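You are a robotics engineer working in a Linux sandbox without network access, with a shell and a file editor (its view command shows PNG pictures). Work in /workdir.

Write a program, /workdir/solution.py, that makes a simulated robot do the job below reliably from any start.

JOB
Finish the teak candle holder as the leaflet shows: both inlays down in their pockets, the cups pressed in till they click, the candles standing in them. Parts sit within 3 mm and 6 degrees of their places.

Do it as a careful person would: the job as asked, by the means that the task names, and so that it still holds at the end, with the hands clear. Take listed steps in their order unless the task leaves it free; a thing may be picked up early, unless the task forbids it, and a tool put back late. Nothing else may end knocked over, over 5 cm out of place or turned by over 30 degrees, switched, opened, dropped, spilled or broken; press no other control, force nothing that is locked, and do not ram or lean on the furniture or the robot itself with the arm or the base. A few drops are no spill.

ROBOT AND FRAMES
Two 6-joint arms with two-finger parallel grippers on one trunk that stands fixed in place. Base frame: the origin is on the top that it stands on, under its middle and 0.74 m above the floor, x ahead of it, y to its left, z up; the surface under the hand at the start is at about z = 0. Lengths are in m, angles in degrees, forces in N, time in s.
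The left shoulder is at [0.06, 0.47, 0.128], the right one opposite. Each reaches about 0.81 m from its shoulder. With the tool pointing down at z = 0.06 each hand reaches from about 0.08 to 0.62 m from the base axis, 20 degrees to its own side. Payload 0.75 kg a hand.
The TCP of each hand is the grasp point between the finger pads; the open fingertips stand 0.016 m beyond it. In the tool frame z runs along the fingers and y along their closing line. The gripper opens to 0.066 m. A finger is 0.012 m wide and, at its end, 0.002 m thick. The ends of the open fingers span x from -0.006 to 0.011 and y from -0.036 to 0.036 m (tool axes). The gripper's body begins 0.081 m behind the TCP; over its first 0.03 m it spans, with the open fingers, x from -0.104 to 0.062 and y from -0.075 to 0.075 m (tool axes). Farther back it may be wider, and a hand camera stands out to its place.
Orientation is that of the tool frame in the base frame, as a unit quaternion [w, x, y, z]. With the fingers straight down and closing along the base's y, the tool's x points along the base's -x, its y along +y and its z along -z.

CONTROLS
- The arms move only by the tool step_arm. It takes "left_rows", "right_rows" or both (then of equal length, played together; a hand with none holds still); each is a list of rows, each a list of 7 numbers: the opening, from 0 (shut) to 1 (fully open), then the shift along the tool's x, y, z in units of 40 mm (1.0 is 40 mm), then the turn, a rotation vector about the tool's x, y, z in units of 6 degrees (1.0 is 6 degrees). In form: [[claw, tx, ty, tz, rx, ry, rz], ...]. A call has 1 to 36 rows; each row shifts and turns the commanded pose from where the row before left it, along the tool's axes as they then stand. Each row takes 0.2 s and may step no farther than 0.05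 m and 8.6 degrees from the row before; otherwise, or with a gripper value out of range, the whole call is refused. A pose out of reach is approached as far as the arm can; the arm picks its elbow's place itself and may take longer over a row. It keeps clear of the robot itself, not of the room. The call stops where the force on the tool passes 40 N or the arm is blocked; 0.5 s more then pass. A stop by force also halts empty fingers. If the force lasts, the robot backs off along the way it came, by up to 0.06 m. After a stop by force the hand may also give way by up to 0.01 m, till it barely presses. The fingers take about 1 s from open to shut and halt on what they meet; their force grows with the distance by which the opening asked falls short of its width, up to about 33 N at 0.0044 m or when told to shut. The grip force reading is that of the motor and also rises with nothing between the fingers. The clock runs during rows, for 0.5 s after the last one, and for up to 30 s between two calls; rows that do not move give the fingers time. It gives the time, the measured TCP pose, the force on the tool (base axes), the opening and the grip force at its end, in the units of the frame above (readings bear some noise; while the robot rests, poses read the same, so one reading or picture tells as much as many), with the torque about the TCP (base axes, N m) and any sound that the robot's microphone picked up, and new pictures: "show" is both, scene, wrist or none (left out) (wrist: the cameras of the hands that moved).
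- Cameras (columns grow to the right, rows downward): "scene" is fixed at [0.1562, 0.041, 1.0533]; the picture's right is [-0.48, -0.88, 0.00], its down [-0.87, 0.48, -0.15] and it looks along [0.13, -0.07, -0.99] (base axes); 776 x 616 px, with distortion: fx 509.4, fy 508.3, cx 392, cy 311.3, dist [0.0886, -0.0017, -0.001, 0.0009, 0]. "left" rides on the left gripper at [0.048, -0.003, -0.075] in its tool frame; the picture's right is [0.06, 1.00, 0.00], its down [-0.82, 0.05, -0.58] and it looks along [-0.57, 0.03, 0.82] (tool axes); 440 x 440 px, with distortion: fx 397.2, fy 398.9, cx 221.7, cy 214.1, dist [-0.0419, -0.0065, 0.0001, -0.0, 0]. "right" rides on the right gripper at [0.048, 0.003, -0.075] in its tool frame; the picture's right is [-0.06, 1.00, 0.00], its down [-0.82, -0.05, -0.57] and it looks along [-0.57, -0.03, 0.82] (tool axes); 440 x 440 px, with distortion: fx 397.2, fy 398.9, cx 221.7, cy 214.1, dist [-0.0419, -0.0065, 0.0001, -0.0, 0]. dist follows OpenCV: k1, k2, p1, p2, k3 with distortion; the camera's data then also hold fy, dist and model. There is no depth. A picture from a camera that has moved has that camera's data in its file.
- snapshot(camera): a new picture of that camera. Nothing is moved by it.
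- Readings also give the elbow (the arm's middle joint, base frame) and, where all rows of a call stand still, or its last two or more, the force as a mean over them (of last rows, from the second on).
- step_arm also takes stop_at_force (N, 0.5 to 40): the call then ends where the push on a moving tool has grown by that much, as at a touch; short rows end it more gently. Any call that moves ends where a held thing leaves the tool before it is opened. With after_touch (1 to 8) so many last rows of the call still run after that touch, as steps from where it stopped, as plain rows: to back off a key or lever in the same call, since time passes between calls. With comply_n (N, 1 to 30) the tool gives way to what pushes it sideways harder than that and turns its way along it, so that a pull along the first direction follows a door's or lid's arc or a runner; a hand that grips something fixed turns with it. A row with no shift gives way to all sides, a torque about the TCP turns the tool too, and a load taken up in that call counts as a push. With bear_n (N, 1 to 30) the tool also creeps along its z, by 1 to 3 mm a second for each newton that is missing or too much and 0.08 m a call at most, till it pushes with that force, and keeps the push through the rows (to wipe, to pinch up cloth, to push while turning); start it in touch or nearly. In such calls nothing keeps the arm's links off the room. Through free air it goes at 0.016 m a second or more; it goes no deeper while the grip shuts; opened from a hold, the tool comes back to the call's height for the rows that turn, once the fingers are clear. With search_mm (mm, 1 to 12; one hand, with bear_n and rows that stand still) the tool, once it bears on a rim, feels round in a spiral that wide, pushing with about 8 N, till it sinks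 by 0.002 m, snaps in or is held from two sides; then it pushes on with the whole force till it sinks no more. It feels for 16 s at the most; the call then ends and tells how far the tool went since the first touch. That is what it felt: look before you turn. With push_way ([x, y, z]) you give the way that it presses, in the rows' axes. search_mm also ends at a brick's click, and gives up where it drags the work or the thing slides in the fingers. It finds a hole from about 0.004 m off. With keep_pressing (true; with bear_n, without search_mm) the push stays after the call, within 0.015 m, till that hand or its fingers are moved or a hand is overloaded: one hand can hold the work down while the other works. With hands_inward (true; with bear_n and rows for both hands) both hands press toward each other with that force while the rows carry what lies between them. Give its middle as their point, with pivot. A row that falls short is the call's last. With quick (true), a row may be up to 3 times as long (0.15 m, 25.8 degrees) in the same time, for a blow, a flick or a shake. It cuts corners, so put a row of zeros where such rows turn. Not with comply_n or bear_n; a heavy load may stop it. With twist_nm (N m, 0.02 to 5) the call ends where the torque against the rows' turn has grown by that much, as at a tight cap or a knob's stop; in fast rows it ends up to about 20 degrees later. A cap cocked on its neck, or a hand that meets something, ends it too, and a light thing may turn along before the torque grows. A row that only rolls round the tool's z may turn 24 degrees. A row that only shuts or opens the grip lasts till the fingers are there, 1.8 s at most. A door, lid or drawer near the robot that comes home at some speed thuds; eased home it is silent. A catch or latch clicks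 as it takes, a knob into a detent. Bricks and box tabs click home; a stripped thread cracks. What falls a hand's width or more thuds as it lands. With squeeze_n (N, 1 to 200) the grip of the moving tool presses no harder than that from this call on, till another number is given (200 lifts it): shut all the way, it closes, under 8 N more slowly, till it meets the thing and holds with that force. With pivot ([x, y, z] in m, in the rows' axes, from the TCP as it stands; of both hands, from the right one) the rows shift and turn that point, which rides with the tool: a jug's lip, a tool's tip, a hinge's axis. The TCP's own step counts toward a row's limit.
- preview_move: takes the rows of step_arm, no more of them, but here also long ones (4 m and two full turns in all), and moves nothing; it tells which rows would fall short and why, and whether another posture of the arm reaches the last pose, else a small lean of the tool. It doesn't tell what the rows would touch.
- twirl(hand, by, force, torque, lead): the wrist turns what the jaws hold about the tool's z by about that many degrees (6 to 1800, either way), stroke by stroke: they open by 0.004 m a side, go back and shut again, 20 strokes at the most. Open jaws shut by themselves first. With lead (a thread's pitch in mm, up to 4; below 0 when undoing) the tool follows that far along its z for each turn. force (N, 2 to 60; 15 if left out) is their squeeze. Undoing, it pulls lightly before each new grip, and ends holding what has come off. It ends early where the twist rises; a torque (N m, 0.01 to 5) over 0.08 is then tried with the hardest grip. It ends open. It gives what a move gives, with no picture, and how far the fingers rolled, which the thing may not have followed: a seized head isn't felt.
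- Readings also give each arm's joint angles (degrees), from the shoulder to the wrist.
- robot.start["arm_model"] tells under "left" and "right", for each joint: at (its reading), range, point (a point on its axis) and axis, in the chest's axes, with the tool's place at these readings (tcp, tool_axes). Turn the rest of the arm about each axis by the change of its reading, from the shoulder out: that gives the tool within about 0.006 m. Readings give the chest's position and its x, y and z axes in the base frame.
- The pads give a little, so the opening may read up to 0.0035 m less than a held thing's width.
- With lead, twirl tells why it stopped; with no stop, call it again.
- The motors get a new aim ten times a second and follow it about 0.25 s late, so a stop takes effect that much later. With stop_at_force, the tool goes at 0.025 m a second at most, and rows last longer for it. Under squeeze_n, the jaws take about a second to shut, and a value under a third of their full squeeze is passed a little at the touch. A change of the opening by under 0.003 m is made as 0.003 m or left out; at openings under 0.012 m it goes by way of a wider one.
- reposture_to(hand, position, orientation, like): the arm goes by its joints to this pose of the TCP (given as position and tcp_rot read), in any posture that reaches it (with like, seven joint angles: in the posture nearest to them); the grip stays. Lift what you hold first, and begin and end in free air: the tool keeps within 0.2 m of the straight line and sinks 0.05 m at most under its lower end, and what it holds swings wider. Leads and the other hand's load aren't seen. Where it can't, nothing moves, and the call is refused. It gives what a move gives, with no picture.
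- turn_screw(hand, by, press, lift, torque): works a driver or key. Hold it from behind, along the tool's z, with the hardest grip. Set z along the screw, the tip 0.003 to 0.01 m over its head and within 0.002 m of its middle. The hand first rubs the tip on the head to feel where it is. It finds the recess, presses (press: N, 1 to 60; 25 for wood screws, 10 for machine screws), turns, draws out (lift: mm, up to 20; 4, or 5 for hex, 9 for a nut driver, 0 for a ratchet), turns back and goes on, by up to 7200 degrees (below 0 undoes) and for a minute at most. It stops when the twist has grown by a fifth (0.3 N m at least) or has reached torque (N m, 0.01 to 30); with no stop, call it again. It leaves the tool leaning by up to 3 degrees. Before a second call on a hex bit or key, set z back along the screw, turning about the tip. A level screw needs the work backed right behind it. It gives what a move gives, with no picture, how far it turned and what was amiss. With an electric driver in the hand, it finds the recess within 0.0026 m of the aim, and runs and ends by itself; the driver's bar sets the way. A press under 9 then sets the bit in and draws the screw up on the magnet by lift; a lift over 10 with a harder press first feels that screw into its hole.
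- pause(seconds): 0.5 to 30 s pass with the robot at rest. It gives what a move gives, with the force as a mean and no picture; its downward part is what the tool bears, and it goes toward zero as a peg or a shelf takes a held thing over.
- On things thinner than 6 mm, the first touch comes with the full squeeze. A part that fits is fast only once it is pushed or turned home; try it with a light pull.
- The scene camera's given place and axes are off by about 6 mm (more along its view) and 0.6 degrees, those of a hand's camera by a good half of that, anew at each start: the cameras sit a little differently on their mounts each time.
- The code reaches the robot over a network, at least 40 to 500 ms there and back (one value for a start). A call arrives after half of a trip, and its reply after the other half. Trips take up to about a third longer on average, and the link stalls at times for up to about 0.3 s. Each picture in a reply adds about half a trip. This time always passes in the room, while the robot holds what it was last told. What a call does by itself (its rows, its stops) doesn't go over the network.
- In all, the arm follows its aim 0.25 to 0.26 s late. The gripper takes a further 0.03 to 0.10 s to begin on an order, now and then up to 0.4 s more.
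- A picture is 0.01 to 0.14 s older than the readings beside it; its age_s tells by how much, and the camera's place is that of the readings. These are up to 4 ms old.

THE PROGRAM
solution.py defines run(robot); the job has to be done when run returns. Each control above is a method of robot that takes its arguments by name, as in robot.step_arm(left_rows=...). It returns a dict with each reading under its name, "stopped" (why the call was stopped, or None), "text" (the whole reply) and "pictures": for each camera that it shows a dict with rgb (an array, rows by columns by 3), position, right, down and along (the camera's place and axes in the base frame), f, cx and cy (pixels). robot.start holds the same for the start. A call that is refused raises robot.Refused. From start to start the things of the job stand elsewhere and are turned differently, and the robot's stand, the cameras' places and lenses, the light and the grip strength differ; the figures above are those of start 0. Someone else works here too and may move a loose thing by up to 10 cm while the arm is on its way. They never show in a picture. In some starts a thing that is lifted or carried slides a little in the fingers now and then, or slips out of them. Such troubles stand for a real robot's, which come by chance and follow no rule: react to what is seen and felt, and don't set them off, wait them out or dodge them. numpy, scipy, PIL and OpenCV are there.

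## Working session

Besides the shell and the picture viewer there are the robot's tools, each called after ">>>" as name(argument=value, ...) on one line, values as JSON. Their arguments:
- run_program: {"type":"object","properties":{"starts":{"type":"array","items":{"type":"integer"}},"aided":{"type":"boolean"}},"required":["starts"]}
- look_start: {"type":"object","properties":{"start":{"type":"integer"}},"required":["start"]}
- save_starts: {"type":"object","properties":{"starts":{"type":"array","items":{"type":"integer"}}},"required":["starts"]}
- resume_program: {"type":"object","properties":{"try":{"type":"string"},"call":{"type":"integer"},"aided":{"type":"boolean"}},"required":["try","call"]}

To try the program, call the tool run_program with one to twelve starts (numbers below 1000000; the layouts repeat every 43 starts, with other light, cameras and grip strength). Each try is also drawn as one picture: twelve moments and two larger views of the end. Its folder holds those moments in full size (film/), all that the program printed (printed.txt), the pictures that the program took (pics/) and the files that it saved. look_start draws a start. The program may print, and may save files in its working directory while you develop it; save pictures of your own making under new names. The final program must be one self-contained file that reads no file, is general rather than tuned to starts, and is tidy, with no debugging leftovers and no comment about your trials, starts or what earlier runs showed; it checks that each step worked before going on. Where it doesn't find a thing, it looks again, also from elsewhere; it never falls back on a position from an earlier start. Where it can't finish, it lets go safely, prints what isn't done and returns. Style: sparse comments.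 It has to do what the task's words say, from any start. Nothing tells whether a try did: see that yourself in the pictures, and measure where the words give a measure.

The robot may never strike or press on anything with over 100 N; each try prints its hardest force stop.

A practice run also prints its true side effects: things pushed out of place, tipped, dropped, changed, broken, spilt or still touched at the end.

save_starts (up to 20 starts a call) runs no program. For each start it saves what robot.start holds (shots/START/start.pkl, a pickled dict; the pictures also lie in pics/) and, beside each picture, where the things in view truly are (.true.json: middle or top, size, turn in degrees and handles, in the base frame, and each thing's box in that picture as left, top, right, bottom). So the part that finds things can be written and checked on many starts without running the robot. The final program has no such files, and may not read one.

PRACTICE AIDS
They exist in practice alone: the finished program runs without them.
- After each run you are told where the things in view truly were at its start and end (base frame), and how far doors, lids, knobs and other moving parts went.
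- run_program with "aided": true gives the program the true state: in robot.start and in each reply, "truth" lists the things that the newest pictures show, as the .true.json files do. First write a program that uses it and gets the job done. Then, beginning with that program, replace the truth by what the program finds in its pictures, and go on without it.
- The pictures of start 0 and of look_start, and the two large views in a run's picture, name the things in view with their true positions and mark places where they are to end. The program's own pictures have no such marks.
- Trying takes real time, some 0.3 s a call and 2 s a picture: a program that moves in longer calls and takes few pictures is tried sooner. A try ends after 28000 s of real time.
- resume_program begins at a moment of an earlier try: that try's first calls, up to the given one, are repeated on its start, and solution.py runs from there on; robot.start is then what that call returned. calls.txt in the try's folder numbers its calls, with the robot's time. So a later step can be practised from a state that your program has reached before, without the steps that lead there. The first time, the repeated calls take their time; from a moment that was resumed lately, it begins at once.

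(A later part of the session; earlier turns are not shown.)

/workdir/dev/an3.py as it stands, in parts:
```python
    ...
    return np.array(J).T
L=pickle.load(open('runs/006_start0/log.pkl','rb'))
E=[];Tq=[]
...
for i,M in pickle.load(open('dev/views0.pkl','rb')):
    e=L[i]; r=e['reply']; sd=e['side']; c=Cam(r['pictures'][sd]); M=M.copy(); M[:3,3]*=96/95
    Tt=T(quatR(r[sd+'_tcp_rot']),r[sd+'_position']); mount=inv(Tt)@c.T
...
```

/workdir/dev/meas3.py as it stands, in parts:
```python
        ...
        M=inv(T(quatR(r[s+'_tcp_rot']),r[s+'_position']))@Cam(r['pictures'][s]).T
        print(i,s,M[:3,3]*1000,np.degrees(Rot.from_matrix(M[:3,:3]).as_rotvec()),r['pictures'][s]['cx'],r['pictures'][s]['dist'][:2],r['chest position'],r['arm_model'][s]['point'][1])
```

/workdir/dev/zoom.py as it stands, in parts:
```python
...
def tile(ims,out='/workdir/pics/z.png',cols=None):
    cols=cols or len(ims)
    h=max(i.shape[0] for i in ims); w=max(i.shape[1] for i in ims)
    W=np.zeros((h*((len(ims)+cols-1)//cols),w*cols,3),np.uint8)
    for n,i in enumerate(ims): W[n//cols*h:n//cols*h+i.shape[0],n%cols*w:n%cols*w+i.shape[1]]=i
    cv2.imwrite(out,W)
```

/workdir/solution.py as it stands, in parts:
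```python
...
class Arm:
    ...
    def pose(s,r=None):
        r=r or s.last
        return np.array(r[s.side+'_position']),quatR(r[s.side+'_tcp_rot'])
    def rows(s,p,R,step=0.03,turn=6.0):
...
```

```bash
mkdir -p /workdir/src; cd /workdir; df -h . | tail -1
cat > src/a_geometry.py <<'E'
"""Assembles the teak candle holder: two inlays, three cups, three candles.

The arms' readings are too rough for the fits, so every pick and insertion is steered by fitting edge
models of the parts and of the slab to the hand cameras' pictures. Lengths are in m, angles in radians.
"""
import itertools

import cv2
import numpy as np
from scipy.spatial.transform import Rotation

MM = 1e-3
DEG = np.pi / 180
UP = np.array([0.0, 0.0, 1.0])
BOARD_Z = 9 * MM
SLAB_Z = 99 * MM
inv = np.linalg.inv
norm = np.linalg.norm


class Trouble(Exception):
    """A step did not work; the caller looks again and tries anew."""


# ---------------------------------------------------------------- frames

def turn(axis, angle):
    """Turns about x, y or z as 4 x 4 frames, for one angle or an array of them."""
    angle = np.asarray(angle, float)
    i, j = {'x': (1, 2), 'y': (2, 0), 'z': (0, 1)}[axis]
    frames = np.tile(np.eye(4), angle.shape + (1, 1))
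    frames[..., i, i] = frames[..., j, j] = np.cos(angle)
    frames[..., j, i] = np.sin(angle)
    frames[..., i, j] = -np.sin(angle)
    return frames


def shift(x=0.0, y=0.0, z=0.0):
    offset = np.stack(np.broadcast_arrays(x, y, z), -1)
    frames = np.tile(np.eye(4), offset.shape[:-1] + (1, 1))
    frames[..., :3, 3] = offset
    return frames


def frame(rotation, position):
    result = shift(*position)
    result[:3, :3] = rotation
    return result


def to_frame(step):
    return frame(Rotation.from_rotvec(step[3:]).as_matrix(), step[:3])


def to_step(pose):
    return np.r_[pose[:3, 3], Rotation.from_matrix(pose[:3, :3]).as_rotvec()]


def carry(pose, points):
    return points @ np.swapaxes(pose[..., :3, :3], -1, -2) + (
        pose[..., None, :3, 3] if pose.ndim > 2 else pose[:3, 3])


def unit(vectors):
    return vectors / np.maximum(norm(vectors, axis=-1, keepdims=True), 1e-12)


def heading(pose):
    return np.arctan2(pose[1, 0], pose[0, 0])


def lean(pose):
    return np.arccos(np.clip(pose[2, 2], -1, 1))


def grid(*axes):
    return [a.ravel() for a in np.meshgrid(*axes, indexing='ij')]


def facing(azimuth, tilt):
    """Tool axes with the camera looking along azimuth and the fingers leaning that way by tilt."""
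    return turn('z', azimuth) @ turn('y', np.pi - np.asarray(tilt))


# ---------------------------------------------------------------- shapes

def segment(a, b, count):
    a, b = np.asarray(a, float), np.asarray(b, float)
    points = a + (b - a) * ((np.arange(count) + 0.7) / (count + 0.4))[:, None]
    return np.hstack([points, np.tile(unit(b - a), (count, 1))])


def outline(corners, z, spacing):
    corners = np.c_[corners, np.full(len(corners), z)]
    return np.vstack([segment(a, b, int(norm(b - a) / spacing) + 1)
                      for a, b in zip(corners, np.roll(corners, -1, 0))])


def ring(radius, z, count, x=0.0):
    a = np.arange(count) * 2 * np.pi / count
    return np.c_[x + radius * np.cos(a), radius * np.sin(a), np.full(count, z), -np.sin(a), np.cos(a), 0 * a]


def butterfly(end, waist, length):
    return np.array([(-end, -length), (end, -length), (waist, 0), (end, length), (-end, length), (-waist, 0)])


def box_distance(points, half):
    d = np.abs(points) - half
    return norm(np.maximum(d, 0), axis=-1) + np.minimum(d.max(-1), 0)


class Round:
    """A turned part standing on its origin. Edges are rows of point and tangent."""

    def __init__(self, profile, rings, bore=None):
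        self.radii, self.levels = np.array(profile, float).T * MM
        self.rings = np.vstack([ring(r * MM, z * MM, count) for r, z, count in rings])
        self.bore = None if bore is None else np.array(bore, float).T * MM
        self.height = self.levels[-1]
        self.middle = np.array([0, 0, self.height / 2])
        self.span = np.hypot(self.radii.max(), self.height / 2)
        self.hull = np.vstack([ring(r, z, 16)[:, :3] for r, z in zip(self.radii, self.levels)])
        z = np.linspace(9 * MM, self.height - 9 * MM, int(self.height / 0.011))
        self.balls = np.c_[0 * z, 0 * z, z, np.interp(z, self.levels, self.radii)]

    def distance(self, points):
        r, z = np.hypot(points[..., 0], points[..., 1]), points[..., 2]
        side, end = r - np.interp(z, self.levels, self.radii), np.abs(z - self.height / 2) - self.height / 2
        d = np.hypot(np.maximum(side, 0), np.maximum(end, 0)) + np.minimum(np.maximum(side, end), 0)
        if self.bore is not None:
            d = np.maximum(d, np.minimum(np.interp(z, self.bore[1], self.bore[0]) - r, z - self.bore[1, 0]))
        return d

    def edges(self, eye):
        found = [self.rings]
        toward, away = np.arctan2(eye[1], eye[0]), max(np.hypot(eye[0], eye[1]), 1e-6)
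        for r0, r1, z0, z1 in zip(self.radii, self.radii[1:], self.levels, self.levels[1:]):
            if z1 - z0 < 5 * MM:
                continue
            cosine = (r0 + (r1 - r0) * (eye[2] - z0) / (z1 - z0)) / away
            if abs(cosine) < 0.95:
                for a in toward + np.array([1, -1]) * np.arccos(cosine):
                    c, s = np.cos(a), np.sin(a)
                    found.append(segment((r0 * c, r0 * s, z0), (r1 * c, r1 * s, z1), int((z1 - z0) / 0.002)))
        return np.vstack(found)


class Inlay:
    height = 24 * MM
    corners = butterfly(12, 5, 24) * MM
    middle = np.array([0, 0, height / 2])
    span = 30 * MM
    hull = np.vstack([np.c_[corners, np.zeros(6)], np.c_[corners, np.full(6, height)]])
    balls = np.array([(0, y, 12, 13) for y in (-13, 0, 13)]) * MM

    def __init__(self):
        self.lines = np.vstack([outline(self.corners, 0, 2.5 * MM), outline(self.corners, self.height, 2 * MM)]
                               + [segment((x, y, 0), (x, y, self.height), 9) for x, y in self.corners])

    def distance(self, points):
        x, y = np.abs(points[..., 0]), np.abs(points[..., 1])
        d = np.stack([0.96 * (x - np.interp(y, [0, 24 * MM], [5 * MM, 12 * MM])), y - 24 * MM,
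                      np.abs(points[..., 2] - self.height / 2) - self.height / 2], -1)
        return norm(np.maximum(d, 0), axis=-1) + np.minimum(d.max(-1), 0)

    def edges(self, eye):
        return self.lines


class Block:
    """A box that hangs below its origin."""

    def __init__(self, *size):
        self.half = np.array(size) * MM / 2
        self.middle = np.array([0, 0, -self.half[2]])
        self.span = norm(self.half)
        self.hull = self.middle + self.half * np.array(list(itertools.product((-1, 1), repeat=3)))

    def distance(self, points):
        return box_distance(points - self.middle, self.half)


def candle(length):
    return Round([(11, 0), (11, length - 32), (9.3, length - 12), (3.5, length)], [(11, 0, 36)])


HOLES = np.array([-96, 0, 96]) * MM
POCKETS = np.array([-48, 48]) * MM
HOLE_RADIUS = 14.1 * MM
POCKET = butterfly(12.55, 5.4, 24.6) * MM
POCKET_DEPTH = 10 * MM
SPIGOT = 18 * MM
CUP_FLOOR = 7 * MM
SLAB = Block(270, 90, 90)
RACK = Block(190, 54, 24)
INLAY = Inlay()
CUP = Round([(13.5, 0), (13.5, 17.99), (18, 18), (18, 20.2), (13.5, 22.1), (13.5, 35), (14.6, 37)],
            [(13.5, 0, 30), (18, 18, 30), (18, 20.2, 44), (13.5, 22.1, 30), (14.6, 37, 44), (12.55, 37, 44)],
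            bore=[(11.4, 7), (11.4, 31.5), (12.55, 37)])
CANDLES = {'short candle': candle(110), 'middling candle': candle(140), 'tall candle': candle(170)}
SHAPES = {'inlay': INLAY, 'cup': CUP, **CANDLES}


class Thing:
    def __init__(self, name, shape, pose):
        self.name, self.shape, self.pose = name, shape, pose

    @property
    def centre(self):
        return carry(self.pose, self.shape.middle)

    def distance(self, points):
        return self.shape.distance(carry(inv(self.pose), points))
E
cat > src/c_arm.py <<'E'


# ---------------------------------------------------------------- arms

FULL_OPENING = 66 * MM
TIP = shift(2.5 * MM, 0, 16 * MM)
# Balls (x, y, z, radius) that cover one finger, y counted from its pad, and the rest of the hand.
FINGER_BALLS = np.array([
    (-2, 1, 15.5, 1), (7, 1, 15.5, 1), (-3, 3.5, 6, 3), (8, 3.5, 6, 3), (-6, 7, -6, 5), (10.5, 7, -6, 5),
    (-10, 12, -20, 8), (13, 12, -20, 8), (-19, 18, -42, 12), (0, 18, -42, 12), (21, 18, -42, 12),
    (-12, 19, -64, 13), (12, 19, -64, 13)]) * MM
HAND_BALLS = np.array(
    [(x, y, -88, 15) for x in (-9, 9) for y in range(-66, 67, 22)]
    + [(x, y, z, r) for x, z, r in ((-102, -117, 21), (-78, -127, 17)) for y in (-14, 14)]
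    + [(52, 0, -85, 13), (32, 0, -88, 8), (-13, 0, -116, 30), (-30, 0, -97, 12), (-55, 0, -127, 14),
       (0, 0, -155, 36), (0, 0, -200, 42)]) * MM
JOINT_LOW = np.array([-110, -95, 24, -120, 12, -168]) * DEG
JOINT_HIGH = np.array([110, 66, 165, 120, 121, 168]) * DEG
STICTION = np.array([0.30, 0.65, 0.5, 0.2, 0.2, 0.3]) * DEG
STIFFNESS = np.array([45.0, 260.0, 220.0, 10.0, 37.0, 10.0])


def hand_balls(opening):
    finger = FINGER_BALLS + [0, opening / 2, 0, 0]
    return np.vstack([finger, finger * [1, -1, 1, 1], HAND_BALLS])


class Arm:
    """Kinematics and motion of one arm. Joint angles and poses are the true ones as far as they are known."""

    def __init__(self, robot, side):
        self.robot, self.side = robot, side
        model = robot.start['arm_model'][side]
        points = np.array(model['point'])
        self.shoulder = points[1] + robot.start['chest position']
        self.upper, self.fore = norm(points[3] - points[1]), norm(points[5] - points[3])
        self.hand = norm(model['tcp'] - points[5])
        self.crank = np.arcsin(60 * MM / self.upper)
        self.error = np.zeros(9)
        self.reply = robot.start
        self.command = self.read_pose()
        self.sag, self.lead = np.zeros(6), np.zeros(6)
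        self.claw = 1.0
        self.held = None
        self.in_hand = None

    def tool(self, q):
        """Tool frames and elbow points."""
        az, lift, bend, roll, pitch, spin = np.moveaxis(q, -1, 0)
        elbow = shift(*self.shoulder) @ turn('z', az) @ turn('y', lift + self.crank) @ shift(z=self.upper)
        wrist = elbow @ turn('y', bend - self.crank) @ shift(z=self.fore)
        return wrist @ turn('z', roll) @ turn('y', pitch) @ turn('z', spin) @ shift(z=self.hand), elbow[..., :3, 3]

    def solve(self, poses):
        w = poses[..., :3, 3] - self.hand * poses[..., :3, 2] - self.shoulder
        az, out = np.arctan2(w[..., 1], w[..., 0]), np.hypot(w[..., 0], w[..., 1])
        cosine = (out ** 2 + w[..., 2] ** 2 - self.upper ** 2 - self.fore ** 2) / (2 * self.upper * self.fore)
        bend = np.arccos(np.clip(cosine, -1, 1))
        lift = np.arctan2(out, w[..., 2]) - np.arctan2(self.fore * np.sin(bend), self.upper + self.fore * np.cos(bend))
        m = turn('y', -lift - bend) @ turn('z', -az) @ poses
        return np.stack([az, lift - self.crank, bend + self.crank, np.arctan2(m[..., 1, 2], m[..., 0, 2]),
                         np.arccos(np.clip(m[..., 2, 2], -1, 1)), np.arctan2(m[..., 2, 1], -m[..., 2, 0])], -1)

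    def joints_for(self, poses):
        return self.solve(shift(*-self.error[6:]) @ poses)

    def pose_at(self, q):
        return shift(*self.error[6:]) @ self.tool(q)[0]

    def jacobian(self, q):
        poses = self.tool(q + 1e-5 * np.vstack([np.zeros(6), np.eye(6)]))[0]
        turns = Rotation.from_matrix(poses[1:, :3, :3] @ poses[0, :3, :3].T).as_rotvec()
        return np.hstack([poses[1:, :3, 3] - poses[0, :3, 3], turns]).T / 1e-5

    def reading(self, name):
        return self.reply[f'{self.side}_{name}']

    def read_pose(self):
        w, x, y, z = self.reading('tcp_rot')
        return frame(Rotation.from_quat([x, y, z, w]).as_matrix(), self.reading('position'))

    @property
    def q(self):
        return self.solve(self.read_pose()) + self.error[:6]

    @property
    def pose(self):
        return self.pose_at(self.q)

    @property
    def opening(self):
        return self.reading('opening')

    def send(self, commands, look=False, **options):
        """Plays commanded poses, one a row."""
        rows = []
        for command in commands:
            step = to_step(inv(self.command) @ command)
            parts = int(max(norm(step[:3]) / 0.048, norm(step[3:]) / (8.4 * DEG))) + 1
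            start = self.command
            for k in range(1, parts + 1):
                goal = start @ to_frame(step * k / parts)
                part = to_step(inv(self.command) @ goal)
                rows.append([float(v) for v in (self.claw, *part[:3] / 0.04, *part[3:] / (6 * DEG))])
                self.command = goal
        for first in range(0, len(rows), 36):
            if look and first + 36 >= len(rows):
                options['show'] = 'wrist'
            self.reply = self.robot.step_arm(**{f'{self.side}_rows': rows[first:first + 36]}, **options)
            if self.reply['stopped']:
                self.command = self.tool(self.solve(self.read_pose()) + self.sag)[0]
                self.lead = np.zeros(6)
                raise Trouble(f"{self.side} arm stopped: {self.reply['stopped']}")

    def follow(self, path, look=False, free=True, extra=()):
        """Goes through the joint angles, leading each joint by its stiction so that it does arrive."""
        start = last = self.q
        commands = []
        for q in path:
            moving = np.abs(q - last) > 0.03 * DEG
            self.lead = np.where(moving, np.sign(q - last) * STICTION, self.lead)
            last = np.where(moving, q, last)
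            commands.append(q - self.error[:6] + self.sag + self.lead)
        commands += [commands[-1] + more for more in extra]
        self.send(self.tool(np.array(commands))[0], look)
        if free:
            moved = np.abs(self.q - start) > 0.25 * DEG
            self.sag = self.sag + np.where(moved, 0.7, 0.3) * np.clip(path[-1] - self.q, -1.2 * DEG, 1.2 * DEG)

    def line(self, goal, pace=0.015):
        start = self.pose
        step = to_step(inv(start) @ goal)
        count = int(max(norm(step[:3]) / pace, norm(step[3:]) / (5 * DEG))) + 1
        shares = np.r_[np.arange(1, count + 1) / (count + 0.4), 1] if count > 1 else [1.0]
        return self.joints_for(np.array([start @ to_frame(step * s) for s in shares]))

    def glide(self, goal, pace=0.015, **options):
        self.follow(self.line(goal, pace), **options)

    def travel(self, corners, look=False):
        """Follows straight joint moves between the corners, easing in and out."""
        fine = np.vstack([np.linspace(a, b, 60) for a, b in zip(corners, corners[1:])])
        poses = self.tool(fine)[0]
        turns = Rotation.from_matrix(np.swapaxes(poses[:-1, :3, :3], 1, 2) @ poses[1:, :3, :3]).magnitude()
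        effort = np.max([norm(np.diff(poses[:, :3, 3], axis=0), axis=1) / 0.036, turns / (7.8 * DEG),
                         np.abs(np.diff(fine, axis=0)).max(1) / (11 * DEG)], axis=0)
        clock = np.r_[0, np.cumsum(effort + 1e-9)]
        count = int(clock[-1]) + 3
        speeds = np.minimum(1, np.minimum(np.arange(1, count + 1) / 2, np.arange(count, 0, -1) ** 1.5 / 5))
        times = np.cumsum(speeds) / speeds.sum() * clock[-1]
        self.follow(np.stack([np.interp(times, clock, joint) for joint in fine.T], 1), look)

    def grip(self, opening, look=False):
        self.claw = float(np.clip(opening / FULL_OPENING, 0, 1))
        self.send([self.command], look)


def segment_distance(points, a, b):
    along = b - a
    share = np.clip(((points - a) * along).sum(-1) / (along * along).sum(-1), 0, 1)
    return norm(points - a - share[..., None] * along, axis=-1)


def room_distance(points):
    """Distance to the top, the space of the leaflet behind the board, the side wall and the camera mast."""
    x, y, z = np.moveaxis(points, -1, 0)
    leaflet = np.maximum(0.86 * (0.545 - x) + 0.51 * z, np.minimum(z - 0.275, 0.74 - x))
    return np.min([z - BOARD_Z, leaflet, y + 0.64, np.hypot(x, y) - 0.05], axis=0)


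def clearance(arm, q, things, balls, body=False):
    """Least distance from the balls on the tool (and from the arm, with body) to everything else."""
    poses, elbows = arm.tool(q)
    poses = shift(*arm.error[6:]) @ poses
    points, radii = carry(poses, balls[:, :3]), balls[:, 3]
    least = np.full(len(q), 1.0)
    if body:
        own = np.minimum(segment_distance(points, arm.shoulder, elbows[:, None]) - 0.045,
                         segment_distance(points, arm.shoulder, arm.shoulder * [1, 1, 0]) - 0.075)
        foot = np.maximum(norm(points[..., :2] - arm.shoulder[:2], axis=-1) - 0.115, points[..., 2] - 0.03)
        least = (np.minimum(own, foot) - radii).min(1)
        wrists = poses[:, :3, 3] - arm.hand * poses[:, :3, 2]
        forearm = wrists[:, None] + (elbows - wrists)[:, None] * np.linspace(0.15, 1, 6)[:, None]
        points, radii = np.concatenate([points, forearm], 1), np.r_[radii, np.full(6, 0.04)]
    least = np.minimum(least, (room_distance(points) - radii).min(1))
    for thing in things:
        near = norm(points - thing.centre, axis=-1) < thing.shape.span + radii + 0.04
        if near.any():
            gaps = np.ones(near.shape)
            gaps[near] = thing.distance(points[near])
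            least = np.minimum(least, (gaps - radii).min(1))
    return least


def in_range(q):
    return ((q > JOINT_LOW) & (q < JOINT_HIGH)).all(-1)


def find_route(arm, goal, things, rng):
    """Corners of a clear joint path to the goal: straight if possible, else by way of random postures."""
    start = arm.q
    balls = hand_balls(max(arm.opening, arm.claw * FULL_OPENING))
    if arm.held is not None:
        load = arm.held.shape.balls
        balls = np.vstack([balls, np.c_[carry(arm.in_hand, load[:, :3]), load[:, 3] + 4 * MM]])
    weights = np.array([0.5, 0.5, 0.35, 0.15, 0.2, 0.1])
    ends = np.array([start, goal])
    tight = clearance(arm, ends, things, balls, True) - 2 * MM

    def length(a, b):
        return norm((a - b) * weights, axis=-1)

    def clear(a, b):
        q = np.linspace(a, b, int(length(a, b) / 0.008) + 2)
        needed = np.minimum(0.028, (tight + 0.2 * length(q[:, None], ends)).min(1))
        return all((clearance(arm, q[k::3], things, balls, True) >= needed[k::3]).all()
                   for k in range(min(3, len(q))))

    if clear(start, goal):
        return [start, goal]
    for spread in (0.15, 0.3, 0.5):
        trees = []
        for end in ends:
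            pose = arm.pose_at(end)
            backs, ups = grid([0, 0.03, 0.06], [0, 0.03, 0.06, 0.1, 0.15, 0.2])
            near = arm.joints_for(shift(z=ups) @ pose @ shift(z=-backs))
            near = np.vstack([near, near[rng.integers(len(near), size=30)] + rng.normal(0, spread, (30, 6))])
            near = np.clip(near, np.minimum(JOINT_LOW, end), np.maximum(JOINT_HIGH, end))
            trees.append([q for q in near if clear(end, q)])
        pairs = sorted(itertools.product(*trees),
                       key=lambda p: length(start, p[0]) + length(p[0], p[1]) + length(p[1], goal))
        for a, b in pairs[:400]:
            if clear(a, b):
                return [start, a, b, goal]
    raise Trouble(f'no clear way for the {arm.side} arm')
E
cat > dev/shim.py <<'E'


# ======== dev shim
import pickle as _pk, traceback as _tb, time as _time
class _Rec:
    def __init__(s, robot):
        s._r = robot; s.start = robot.start; s.Refused = robot.Refused; s.log = []; s._keep('start', {}, robot.start)
    def _keep(s, name, kw, r):
        c = dict(r); c.pop('text', None) if name == 'start' else None
        c['pictures'] = {k: {**p, 'rgb': cv2.imencode('.png', np.ascontiguousarray(p['rgb']))[1]} for k, p in r.get('pictures', {}).items()}
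        s.log.append((name, kw, c))
    def __getattr__(s, name):
        def f(**kw):
            r = getattr(s._r, name)(**kw); s._keep(name, kw, r); return r
        return f
_run = run
def run(robot):
    rec = _Rec(robot); t0 = _time.time(); c0 = _time.process_time()
    globals()['REC'] = rec
    try:
        _run(rec)
    except Exception:
        _tb.print_exc(); print(_tb.format_exc()); raise
    finally:
        _pk.dump(rec.log, open('log.pkl', 'wb'))
        if 'NOTE' in globals(): _pk.dump(NOTE, open('note.pkl', 'wb'))
        print('wall %.0f cpu %.0f pics %d' % (_time.time() - t0, _time.process_time() - c0, sum(len(e[2]['pictures']) for e in rec.log)))
E
cat > dev/common.py <<'E'
import sys,glob,pickle,json,os
import numpy as np, cv2
np.set_printoptions(precision=2,suppress=True,linewidth=200)
def source(files=None): return ''.join(open(f).read() for f in (files or sorted(glob.glob('/workdir/src/*.py'))))
def load(run):
    if not os.path.isdir(str(run)): run=glob.glob(f'/workdir/runs/{run}*')[0]
    L=pickle.load(open(run+'/log.pkl','rb'))
    for n,k,r in L:
        for p in r['pictures'].values(): p['rgb']=cv2.imdecode(p['rgb'],cv2.IMREAD_COLOR)
    return L
class Fake:
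    class Refused(Exception): pass
    def __init__(s,start): s.start=start
def shot(i): return pickle.load(open(f'/workdir/shots/{i}/start.pkl','rb'))
def truth(i):
    T={}
    for j in (i,i+43):
      if j==i or len(T)<11 and j<60:
        for c in ('scene','left','right'):
            for t in json.load(open(f'/workdir/shots/{j}/pics/000_{c}.true.json'))['things']:
                if not any(k[0]==t['name'] and np.abs(np.subtract(k[1],t['centre'])).max()<.004 for k in T): T[(t['name'],tuple(t['centre']))]=t
    return list(T.values())
E
cat > dev/truthlib.py <<'E'

def true_things(T):
    out=[]
    for t in T:
        c=np.array(t['centre']); n=t['name']; y=t['yaw']*DEG
        if n=='teak slab': out.append(Thing('slab',SLAB,shift(c[0],c[1],SLAB_Z)@turn('z',y)))
        elif 'board' in n: out.append(Thing('rack',RACK,shift(c[0],c[1],.033)@turn('z',y)@shift(.27)))
        elif 'leaflet' in n: pass
        else:
            name={'butterfly inlay':'inlay','brass candle cup':'cup'}.get(n,n); sh=SHAPES[name]
            th=Thing(name,sh,shift(*c)@turn('z',y)@turn('y',t['tilt']*DEG)@shift(*-sh.middle)); th.tilt=t['tilt']; out.append(th)
    return out
E
cat > dev/e3.py <<'E'

NOTE=[]
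def run(robot):
    rng=np.random.default_rng(0)
    arms={s:Arm(robot,s) for s in ('left','right')}
    things=true_things(robot.start['truth'])
    def go(arm,pose,look=True):
        q=arm.joints_for(pose)
        if not in_range(q) or clearance(arm,q[None],things,hand_balls(.066),True)[0]<.012: return False
        try: arm.travel(find_route(arm,q,things,rng),look)
        except Trouble as e: print(e); return False
        return True
    def best(arm,poses,cost):
        q=arm.joints_for(poses); ok=in_range(q)&(clearance(arm,q,things,hand_balls(.066),True)>.016)
        if not ok.any(): return None
        return poses[np.argmin(np.where(ok,cost+.05*np.abs(q-arm.q).sum(1),99))]
    L,R=arms['left'],arms['right']
    go(R,shift(.25,-.47,.27)@facing(0,0),False)
    for x,y,a in ((.2,.33,0),(.22,.12,-30),(.3,.1,-90)): go(L,shift(x,y,.27)@facing(a*DEG,-12*DEG))
    go(L,shift(.25,.47,.27)@facing(0,0),False)
    for x,y,a in ((.25,-.3,0),(.22,-.1,30)): go(R,shift(x,y,.27)@facing(a*DEG,-12*DEG))
    slab=[t for t in things if t.name=='slab'][0]
    az,ti=grid(np.arange(0,360,15)*DEG,np.array([0,15,30])*DEG)
    for arm in (R,L):
        for t in things:
            if t.name=='rack': continue
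            if t.name=='slab': ps=[carry(t.pose,np.array([x,0,.03])) for x in (-.096,0,.096)]
            else:
                if (t.centre[1]>0)!=(arm is L): continue
                ps=[carry(t.pose,np.array([0,0,t.shape.height-.02])) if 'candle' in t.name else t.centre]
            for p in ps:
                P=best(arm,shift(*p)@facing(az,ti)@shift(z=-.055),ti+rng.uniform(0,.3,len(az)))
                if P is not None and go(arm,P) and getattr(t,'tilt',0)>10:
                    P=best(arm,shift(*p)@facing(az,0*ti+40*DEG)@shift(z=-.055),rng.uniform(0,.6,len(az)))
                    if P is not None: go(arm,P)
        if arm is R:
            P=best(arm,shift(*slab.pose[:3,3]+[0,0,.06])@facing(az,ti),ti)
            if P is not None and go(arm,P,False):
                for k in range(12):
                    G=shift(*rng.normal(0,.0015,3))@arm.pose; G[2,3]-=.002*(k%2*2-1)
                    arm.glide(G); e=to_step(inv(G)@arm.pose); NOTE.append(e)
                print('fine',(np.std(NOTE,0)*[1e3,1e3,1e3,57,57,57]).round(2))
        go(arm,shift(.25,.47 if arm is L else -.47,.27)@facing(0,0),False)
E
cat src/a_geometry.py src/c_arm.py dev/truthlib.py dev/e3.py dev/shim.py > solution.py
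cat > dev/mock0.py <<'E'
from common import *
import time
g={}; exec(open('/workdir/solution.py').read(),g); globals().update({k:v for k,v in g.items() if k!='run'})
class Mock(Fake):
    def __init__(s,i):
        s.start=shot(i); s.start['truth']=truth(i); s.cur=dict(s.start); s.rows=0; s.pics=0
    def step_arm(s,show=None,**kw):
        for k,rows in kw.items():
            sd=k[:-5]; w,x,y,z=s.cur[sd+'_tcp_rot']; M=frame(Rotation.from_quat([x,y,z,w]).as_matrix(),s.cur[sd+'_position'])
            for r in rows:
                assert norm(r[1:4])*.04<=.05 and norm(r[4:])*6<=8.6
                M=M@to_frame(np.r_[np.array(r[1:4])*.04,np.array(r[4:])*6*DEG])
            x,y,z,w=Rotation.from_matrix(M[:3,:3]).as_quat(); s.cur=dict(s.cur); s.cur[sd+'_tcp_rot']=[w,x,y,z]; s.cur[sd+'_position']=M[:3,3]; s.rows+=len(rows)+3
        s.pics+=show is not None; s.cur['pictures']={}
        return s.cur
for i in (3,20,28,42):
    m=Mock(i); t=time.time(); g['_run'](m); print(i,m.rows*.2,m.pics,time.time()-t)
for i in range(43):
    r=Fake(shot(i)); q=np.array([Arm(r,s).q for s in ('left','right')])
    if not in_range(q).all() or abs(r.start['right_position'][1])>.4: print(i,q/DEG,r.start['right_position'])
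E
cd dev; python3 mock0.py
```

```text
/dev/vda        252G  1.7G   80G   3% /
fine [3.61 2.49 6.7  0.57 0.4  0.14]
3 79.2 20 2.421048164367676
fine [3.23 2.81 6.14 0.46 0.45 0.32]
20 81.4 20 2.5787084102630615
fine [2.99 2.73 5.74 0.5  0.38 0.26]
28 88.4 20 4.211892127990723
fine [3.   2.65 5.64 0.46 0.4  0.33]
42 85.0 21 4.465229034423828
18 [[-36.68  -8.84  86.56  -0.02 103.26 -36.57]
 [  0.21 -19.09  91.11  -0.12 109.01   0.17]] [0.3004, -0.4695, 0.3239]
23 [[-48.8   -3.92  78.93   0.01 106.05 -48.68]
 [ -0.16 -19.07  91.04  -0.   109.07  -0.28]] [0.3001, -0.4708, 0.3241]
42 [[-33.01  -2.59  87.28   0.08  96.44 -32.89]
 [  0.14 -19.1   91.06  -0.12 109.07   0.1 ]] [0.3001, -0.4696, 0.3241]
```

>>> run_program(starts=[3,20,28,42,31,12], aided=true)

```text
start 3: the program ran to its end; ended at 87 s after 37 calls; force stops 0; side effects: none; picture: runs/007_start3/film.png
truly, at the start (base frame, m): teak slab middle [0.392, -0.084, 0.054], turned -37.0 degrees; butterfly inlay middle [0.411, 0.146, 0.021], turned 14.0 degrees; butterfly inlay middle [0.166, 0.252, 0.012], turned 118.0 degrees; short candle middle [0.37, -0.311, 0.064], turned -90.0 degrees; middling candle middle [0.369, -0.376, 0.079], turned -90.0 degrees; tall candle middle [0.37, -0.246, 0.094], turned -90.0 degrees; brass candle cup middle [0.202, 0.089, 0.028], turned 113.0 degrees; brass candle cup middle [0.262, 0.1, 0.028], turned 118.0 degrees; brass candle cup middle [0.169, 0.166, 0.017], turned 124.0 degrees; candle work board middle [0.37, -0.041, 0.017], turned -90.0 degrees; candle holder leaflet middle [0.662, -0.015, 0.133], turned -90.0 degrees
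truly, at the end (base frame, m): teak slab middle [0.392, -0.084, 0.054], turned -37.0 degrees; butterfly inlay middle [0.411, 0.146, 0.021], turned 14.0 degrees; butterfly inlay middle [0.166, 0.252, 0.012], turned 118.0 degrees; short candle middle [0.37, -0.311, 0.064], turned -90.0 degrees; middling candle middle [0.369, -0.376, 0.079], turned -90.0 degrees; tall candle middle [0.37, -0.246, 0.094], turned -90.0 degrees; brass candle cup middle [0.202, 0.089, 0.028], turned 113.0 degrees; brass candle cup middle [0.262, 0.1, 0.028], turned 118.0 degrees; brass candle cup middle [0.169, 0.166, 0.017], turned 124.0 degrees
fine [0.89 0.57 2.31 0.27 0.11 0.07]
wall 101 cpu 5 pics 23

start 20: the program ran to its end; ended at 85 s after 37 calls; force stops 0; side effects: none; picture: runs/007_start20/film.png
truly, at the start (base frame, m): teak slab middle [0.45, 0.023, 0.054], turned 80.0 degrees; butterfly inlay middle [0.193, 0.162, 0.019], turned 93.0 degrees; butterfly inlay middle [0.206, 0.287, 0.021], turned 18.0 degrees; short candle middle [0.372, -0.335, 0.064], turned -90.0 degrees; middling candle middle [0.372, -0.4, 0.079], turned -90.0 degrees; tall candle middle [0.372, -0.27, 0.094], turned -90.0 degrees; brass candle cup middle [0.343, 0.106, 0.028], turned -167.0 degrees; brass candle cup middle [0.382, 0.377, 0.017], turned 14.0 degrees; brass candle cup middle [0.43, 0.226, 0.028], turned 115.0 degrees; candle work board middle [0.372, -0.065, 0.017], turned -90.0 degrees; candle holder leaflet middle [0.658, -0.03, 0.133], turned -90.0 degrees
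truly, at the end (base frame, m): teak slab middle [0.45, 0.023, 0.054], turned 80.0 degrees; butterfly inlay middle [0.193, 0.162, 0.019], turned 93.0 degrees; butterfly inlay middle [0.206, 0.287, 0.021], turned 18.0 degrees; short candle middle [0.372, -0.335, 0.064], turned -90.0 degrees; middling candle middle [0.372, -0.4, 0.079], turned -90.0 degrees; tall candle middle [0.372, -0.27, 0.094], turned -90.0 degrees; brass candle cup middle [0.343, 0.106, 0.028], turned -167.0 degrees; brass candle cup middle [0.382, 0.377, 0.017], turned 14.0 degrees; brass candle cup middle [0.43, 0.226, 0.028], turned 115.0 degrees
fine [1.71 0.62 2.65 0.14 0.2  0.2 ]
wall 98 cpu 4 pics 23

start 28: the program ran to its end; ended at 92 s after 37 calls; force stops 0; side effects: none; picture: runs/007_start28/film.png
truly, at the start (base frame, m): teak slab middle [0.253, -0.143, 0.054], turned 112.0 degrees; butterfly inlay middle [0.314, 0.169, 0.021], turned 171.0 degrees; butterfly inlay middle [0.185, 0.286, 0.017], turned -121.0 degrees; short candle middle [0.372, -0.285, 0.064], turned -90.0 degrees; middling candle middle [0.372, -0.35, 0.079], turned -90.0 degrees; tall candle middle [0.372, -0.22, 0.094], turned -90.0 degrees; brass candle cup middle [0.479, 0.258, 0.028], turned -143.0 degrees; brass candle cup middle [0.474, 0.093, 0.028], turned -51.0 degrees; brass candle cup middle [0.334, 0.424, 0.017], turned 146.0 degrees; candle work board middle [0.372, -0.015, 0.017], turned -90.0 degrees; candle holder leaflet middle [0.663, 0.024, 0.133], turned -91.0 degrees
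truly, at the end (base frame, m): teak slab middle [0.253, -0.143, 0.054], turned 112.0 degrees; butterfly inlay middle [0.314, 0.169, 0.021], turned 171.0 degrees; butterfly inlay middle [0.185, 0.286, 0.017], turned -121.0 degrees; short candle middle [0.372, -0.285, 0.064], turned -90.0 degrees; middling candle middle [0.372, -0.35, 0.079], turned -90.0 degrees; tall candle middle [0.372, -0.22, 0.094], turned -90.0 degrees; brass candle cup middle [0.479, 0.258, 0.028], turned -143.0 degrees; brass candle cup middle [0.474, 0.093, 0.028], turned -51.0 degrees; brass candle cup middle [0.334, 0.424, 0.017], turned 146.0 degrees
fine [0.64 1.01 1.07 0.17 0.18 0.1 ]
wall 104 cpu 3 pics 23

start 42: the program ran to its end; ended at 98 s after 38 calls; force stops 0; side effects: none; picture: runs/007_start42/film.png
truly, at the start (base frame, m): teak slab middle [0.398, 0.049, 0.054], turned 160.0 degrees; butterfly inlay middle [0.44, 0.356, 0.021], turned -85.0 degrees; butterfly inlay middle [0.31, 0.423, 0.012], turned -69.0 degrees; short candle middle [0.373, -0.282, 0.064], turned -90.0 degrees; middling candle middle [0.372, -0.347, 0.079], turned -90.0 degrees; tall candle middle [0.373, -0.217, 0.094], turned -90.0 degrees; brass candle cup middle [0.345, 0.336, 0.028], turned 98.0 degrees; brass candle cup middle [0.442, 0.251, 0.028], turned -82.0 degrees; brass candle cup middle [0.174, 0.144, 0.017], turned 89.0 degrees; candle work board middle [0.375, -0.012, 0.017], turned -90.0 degrees
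truly, at the end (base frame, m): teak slab middle [0.398, 0.049, 0.054], turned 160.0 degrees; butterfly inlay middle [0.44, 0.356, 0.021], turned -85.0 degrees; butterfly inlay middle [0.31, 0.423, 0.012], turned -69.0 degrees; short candle middle [0.373, -0.282, 0.064], turned -90.0 degrees; middling candle middle [0.372, -0.347, 0.079], turned -90.0 degrees; tall candle middle [0.373, -0.217, 0.094], turned -90.0 degrees; brass candle cup middle [0.345, 0.336, 0.028], turned 98.0 degrees; brass candle cup middle [0.442, 0.251, 0.028], turned -82.0 degrees; brass candle cup middle [0.174, 0.144, 0.017], turned 89.0 degrees
fine [2.03 0.73 2.38 0.17 0.25 0.15]
wall 103 cpu 3 pics 24

start 31: the program ran to its end; ended at 80 s after 36 calls; force stops 0; side effects: none; picture: runs/007_start31/film.png
truly, at the start (base frame, m): teak slab middle [0.334, -0.049, 0.054], turned -93.0 degrees; butterfly inlay middle [0.356, 0.217, 0.021], turned -117.0 degrees; butterfly inlay middle [0.231, 0.235, 0.021], turned -113.0 degrees; short candle middle [0.342, -0.32, 0.064], turned -93.0 degrees; middling candle middle [0.34, -0.385, 0.079], turned -93.0 degrees; tall candle middle [0.345, -0.255, 0.094], turned -93.0 degrees; brass candle cup middle [0.427, -0.091, 0.028], turned 124.0 degrees; brass candle cup middle [0.438, 0.017, 0.028], turned -133.0 degrees; brass candle cup middle [0.384, 0.336, 0.028], turned 3.0 degrees; candle work board middle [0.354, -0.05, 0.017], turned -93.0 degrees; candle holder leaflet middle [0.662, -0.015, 0.133], turned -90.0 degrees
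truly, at the end (base frame, m): teak slab middle [0.334, -0.049, 0.054], turned -93.0 degrees; butterfly inlay middle [0.356, 0.217, 0.021], turned -117.0 degrees; butterfly inlay middle [0.231, 0.235, 0.021], turned -113.0 degrees; short candle middle [0.342, -0.32, 0.064], turned -93.0 degrees; middling candle middle [0.34, -0.385, 0.079], turned -93.0 degrees; tall candle middle [0.345, -0.255, 0.094], turned -93.0 degrees; brass candle cup middle [0.427, -0.091, 0.028], turned 124.0 degrees; brass candle cup middle [0.438, 0.017, 0.028], turned -133.0 degrees; brass candle cup middle [0.384, 0.336, 0.028], turned 3.0 degrees
fine [0.85 1.14 1.59 0.18 0.32 0.08]
wall 90 cpu 2 pics 22

start 12: the program ran to its end; ended at 84 s after 36 calls; force stops 0; side effects: none; picture: runs/007_start12/film.png
truly, at the start (base frame, m): teak slab middle [0.232, -0.127, 0.054], turned -56.0 degrees; butterfly inlay middle [0.231, 0.164, 0.021], turned 91.0 degrees; butterfly inlay middle [0.194, 0.226, 0.019], turned 28.0 degrees; short candle middle [0.372, -0.285, 0.064], turned -90.0 degrees; middling candle middle [0.372, -0.35, 0.079], turned -90.0 degrees; tall candle middle [0.372, -0.22, 0.094], turned -90.0 degrees; brass candle cup middle [0.334, 0.206, 0.028], turned -179.0 degrees; brass candle cup middle [0.449, 0.206, 0.028], turned 172.0 degrees; brass candle cup middle [0.428, 0.137, 0.028], turned 27.0 degrees; candle work board middle [0.372, -0.015, 0.017], turned -90.0 degrees; candle holder leaflet middle [0.665, 0.076, 0.133], turned -89.0 degrees
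truly, at the end (base frame, m): teak slab middle [0.232, -0.127, 0.054], turned -56.0 degrees; butterfly inlay middle [0.231, 0.164, 0.021], turned 91.0 degrees; butterfly inlay middle [0.194, 0.226, 0.019], turned 28.0 degrees; short candle middle [0.372, -0.285, 0.064], turned -90.0 degrees; middling candle middle [0.372, -0.35, 0.079], turned -90.0 degrees; tall candle middle [0.372, -0.22, 0.094], turned -90.0 degrees; brass candle cup middle [0.334, 0.206, 0.028], turned -179.0 degrees; brass candle cup middle [0.449, 0.206, 0.028], turned 172.0 degrees; brass candle cup middle [0.428, 0.137, 0.028], turned 27.0 degrees
fine [0.5  0.85 1.39 0.15 0.18 0.03]
wall 94 cpu 3 pics 22
```

```bash
cd /workdir; tail -n 3 runs/*/printed.txt | tail -30 | cut -c1-200
```

```text
{'stopped': None, 'text': "left hand would fall short: row 1 (row 1: the arm would meet the robot's body; short by 0.05 m and 0.0 degrees; no clear posture reaches the last pose from here; it does wit

==> runs/006_start0/printed.txt <==
right claw t 178.9 cmd [ 300. -130.  200.] err mm [ 0.3  1.8 -3.6] deg [-0.4  -0.08  0.4 ] F [0.5, 2.2, -0.1] op 0.023 None
right claw t 180.4 cmd [ 300. -130.  200.] err mm [ 0.1  1.7 -3.5] deg [-0.4   0.08  0.4 ] F [0.3, 1.8, -1.1] op 0.0329 None
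right claw t 181.9 cmd [ 300. -130.  200.] err mm [-0.1  1.6 -3.4] deg [-0.41  0.24  0.32] F [1.4, 2.7, -0.7] op 0.049 None

==> runs/007_start12/printed.txt <==
fine [0.5  0.85 1.39 0.15 0.18 0.03]
wall 94 cpu 3 pics 22

==> runs/007_start20/printed.txt <==
fine [1.71 0.62 2.65 0.14 0.2  0.2 ]
wall 98 cpu 4 pics 23

==> runs/007_start28/printed.txt <==
fine [0.64 1.01 1.07 0.17 0.18 0.1 ]
wall 104 cpu 3 pics 23

==> runs/007_start3/printed.txt <==
fine [0.89 0.57 2.31 0.27 0.11 0.07]
wall 101 cpu 5 pics 23

==> runs/007_start31/printed.txt <==
fine [0.85 1.14 1.59 0.18 0.32 0.08]
wall 90 cpu 2 pics 22

==> runs/007_start42/printed.txt <==
fine [2.03 0.73 2.38 0.17 0.25 0.15]
wall 103 cpu 3 pics 24
```

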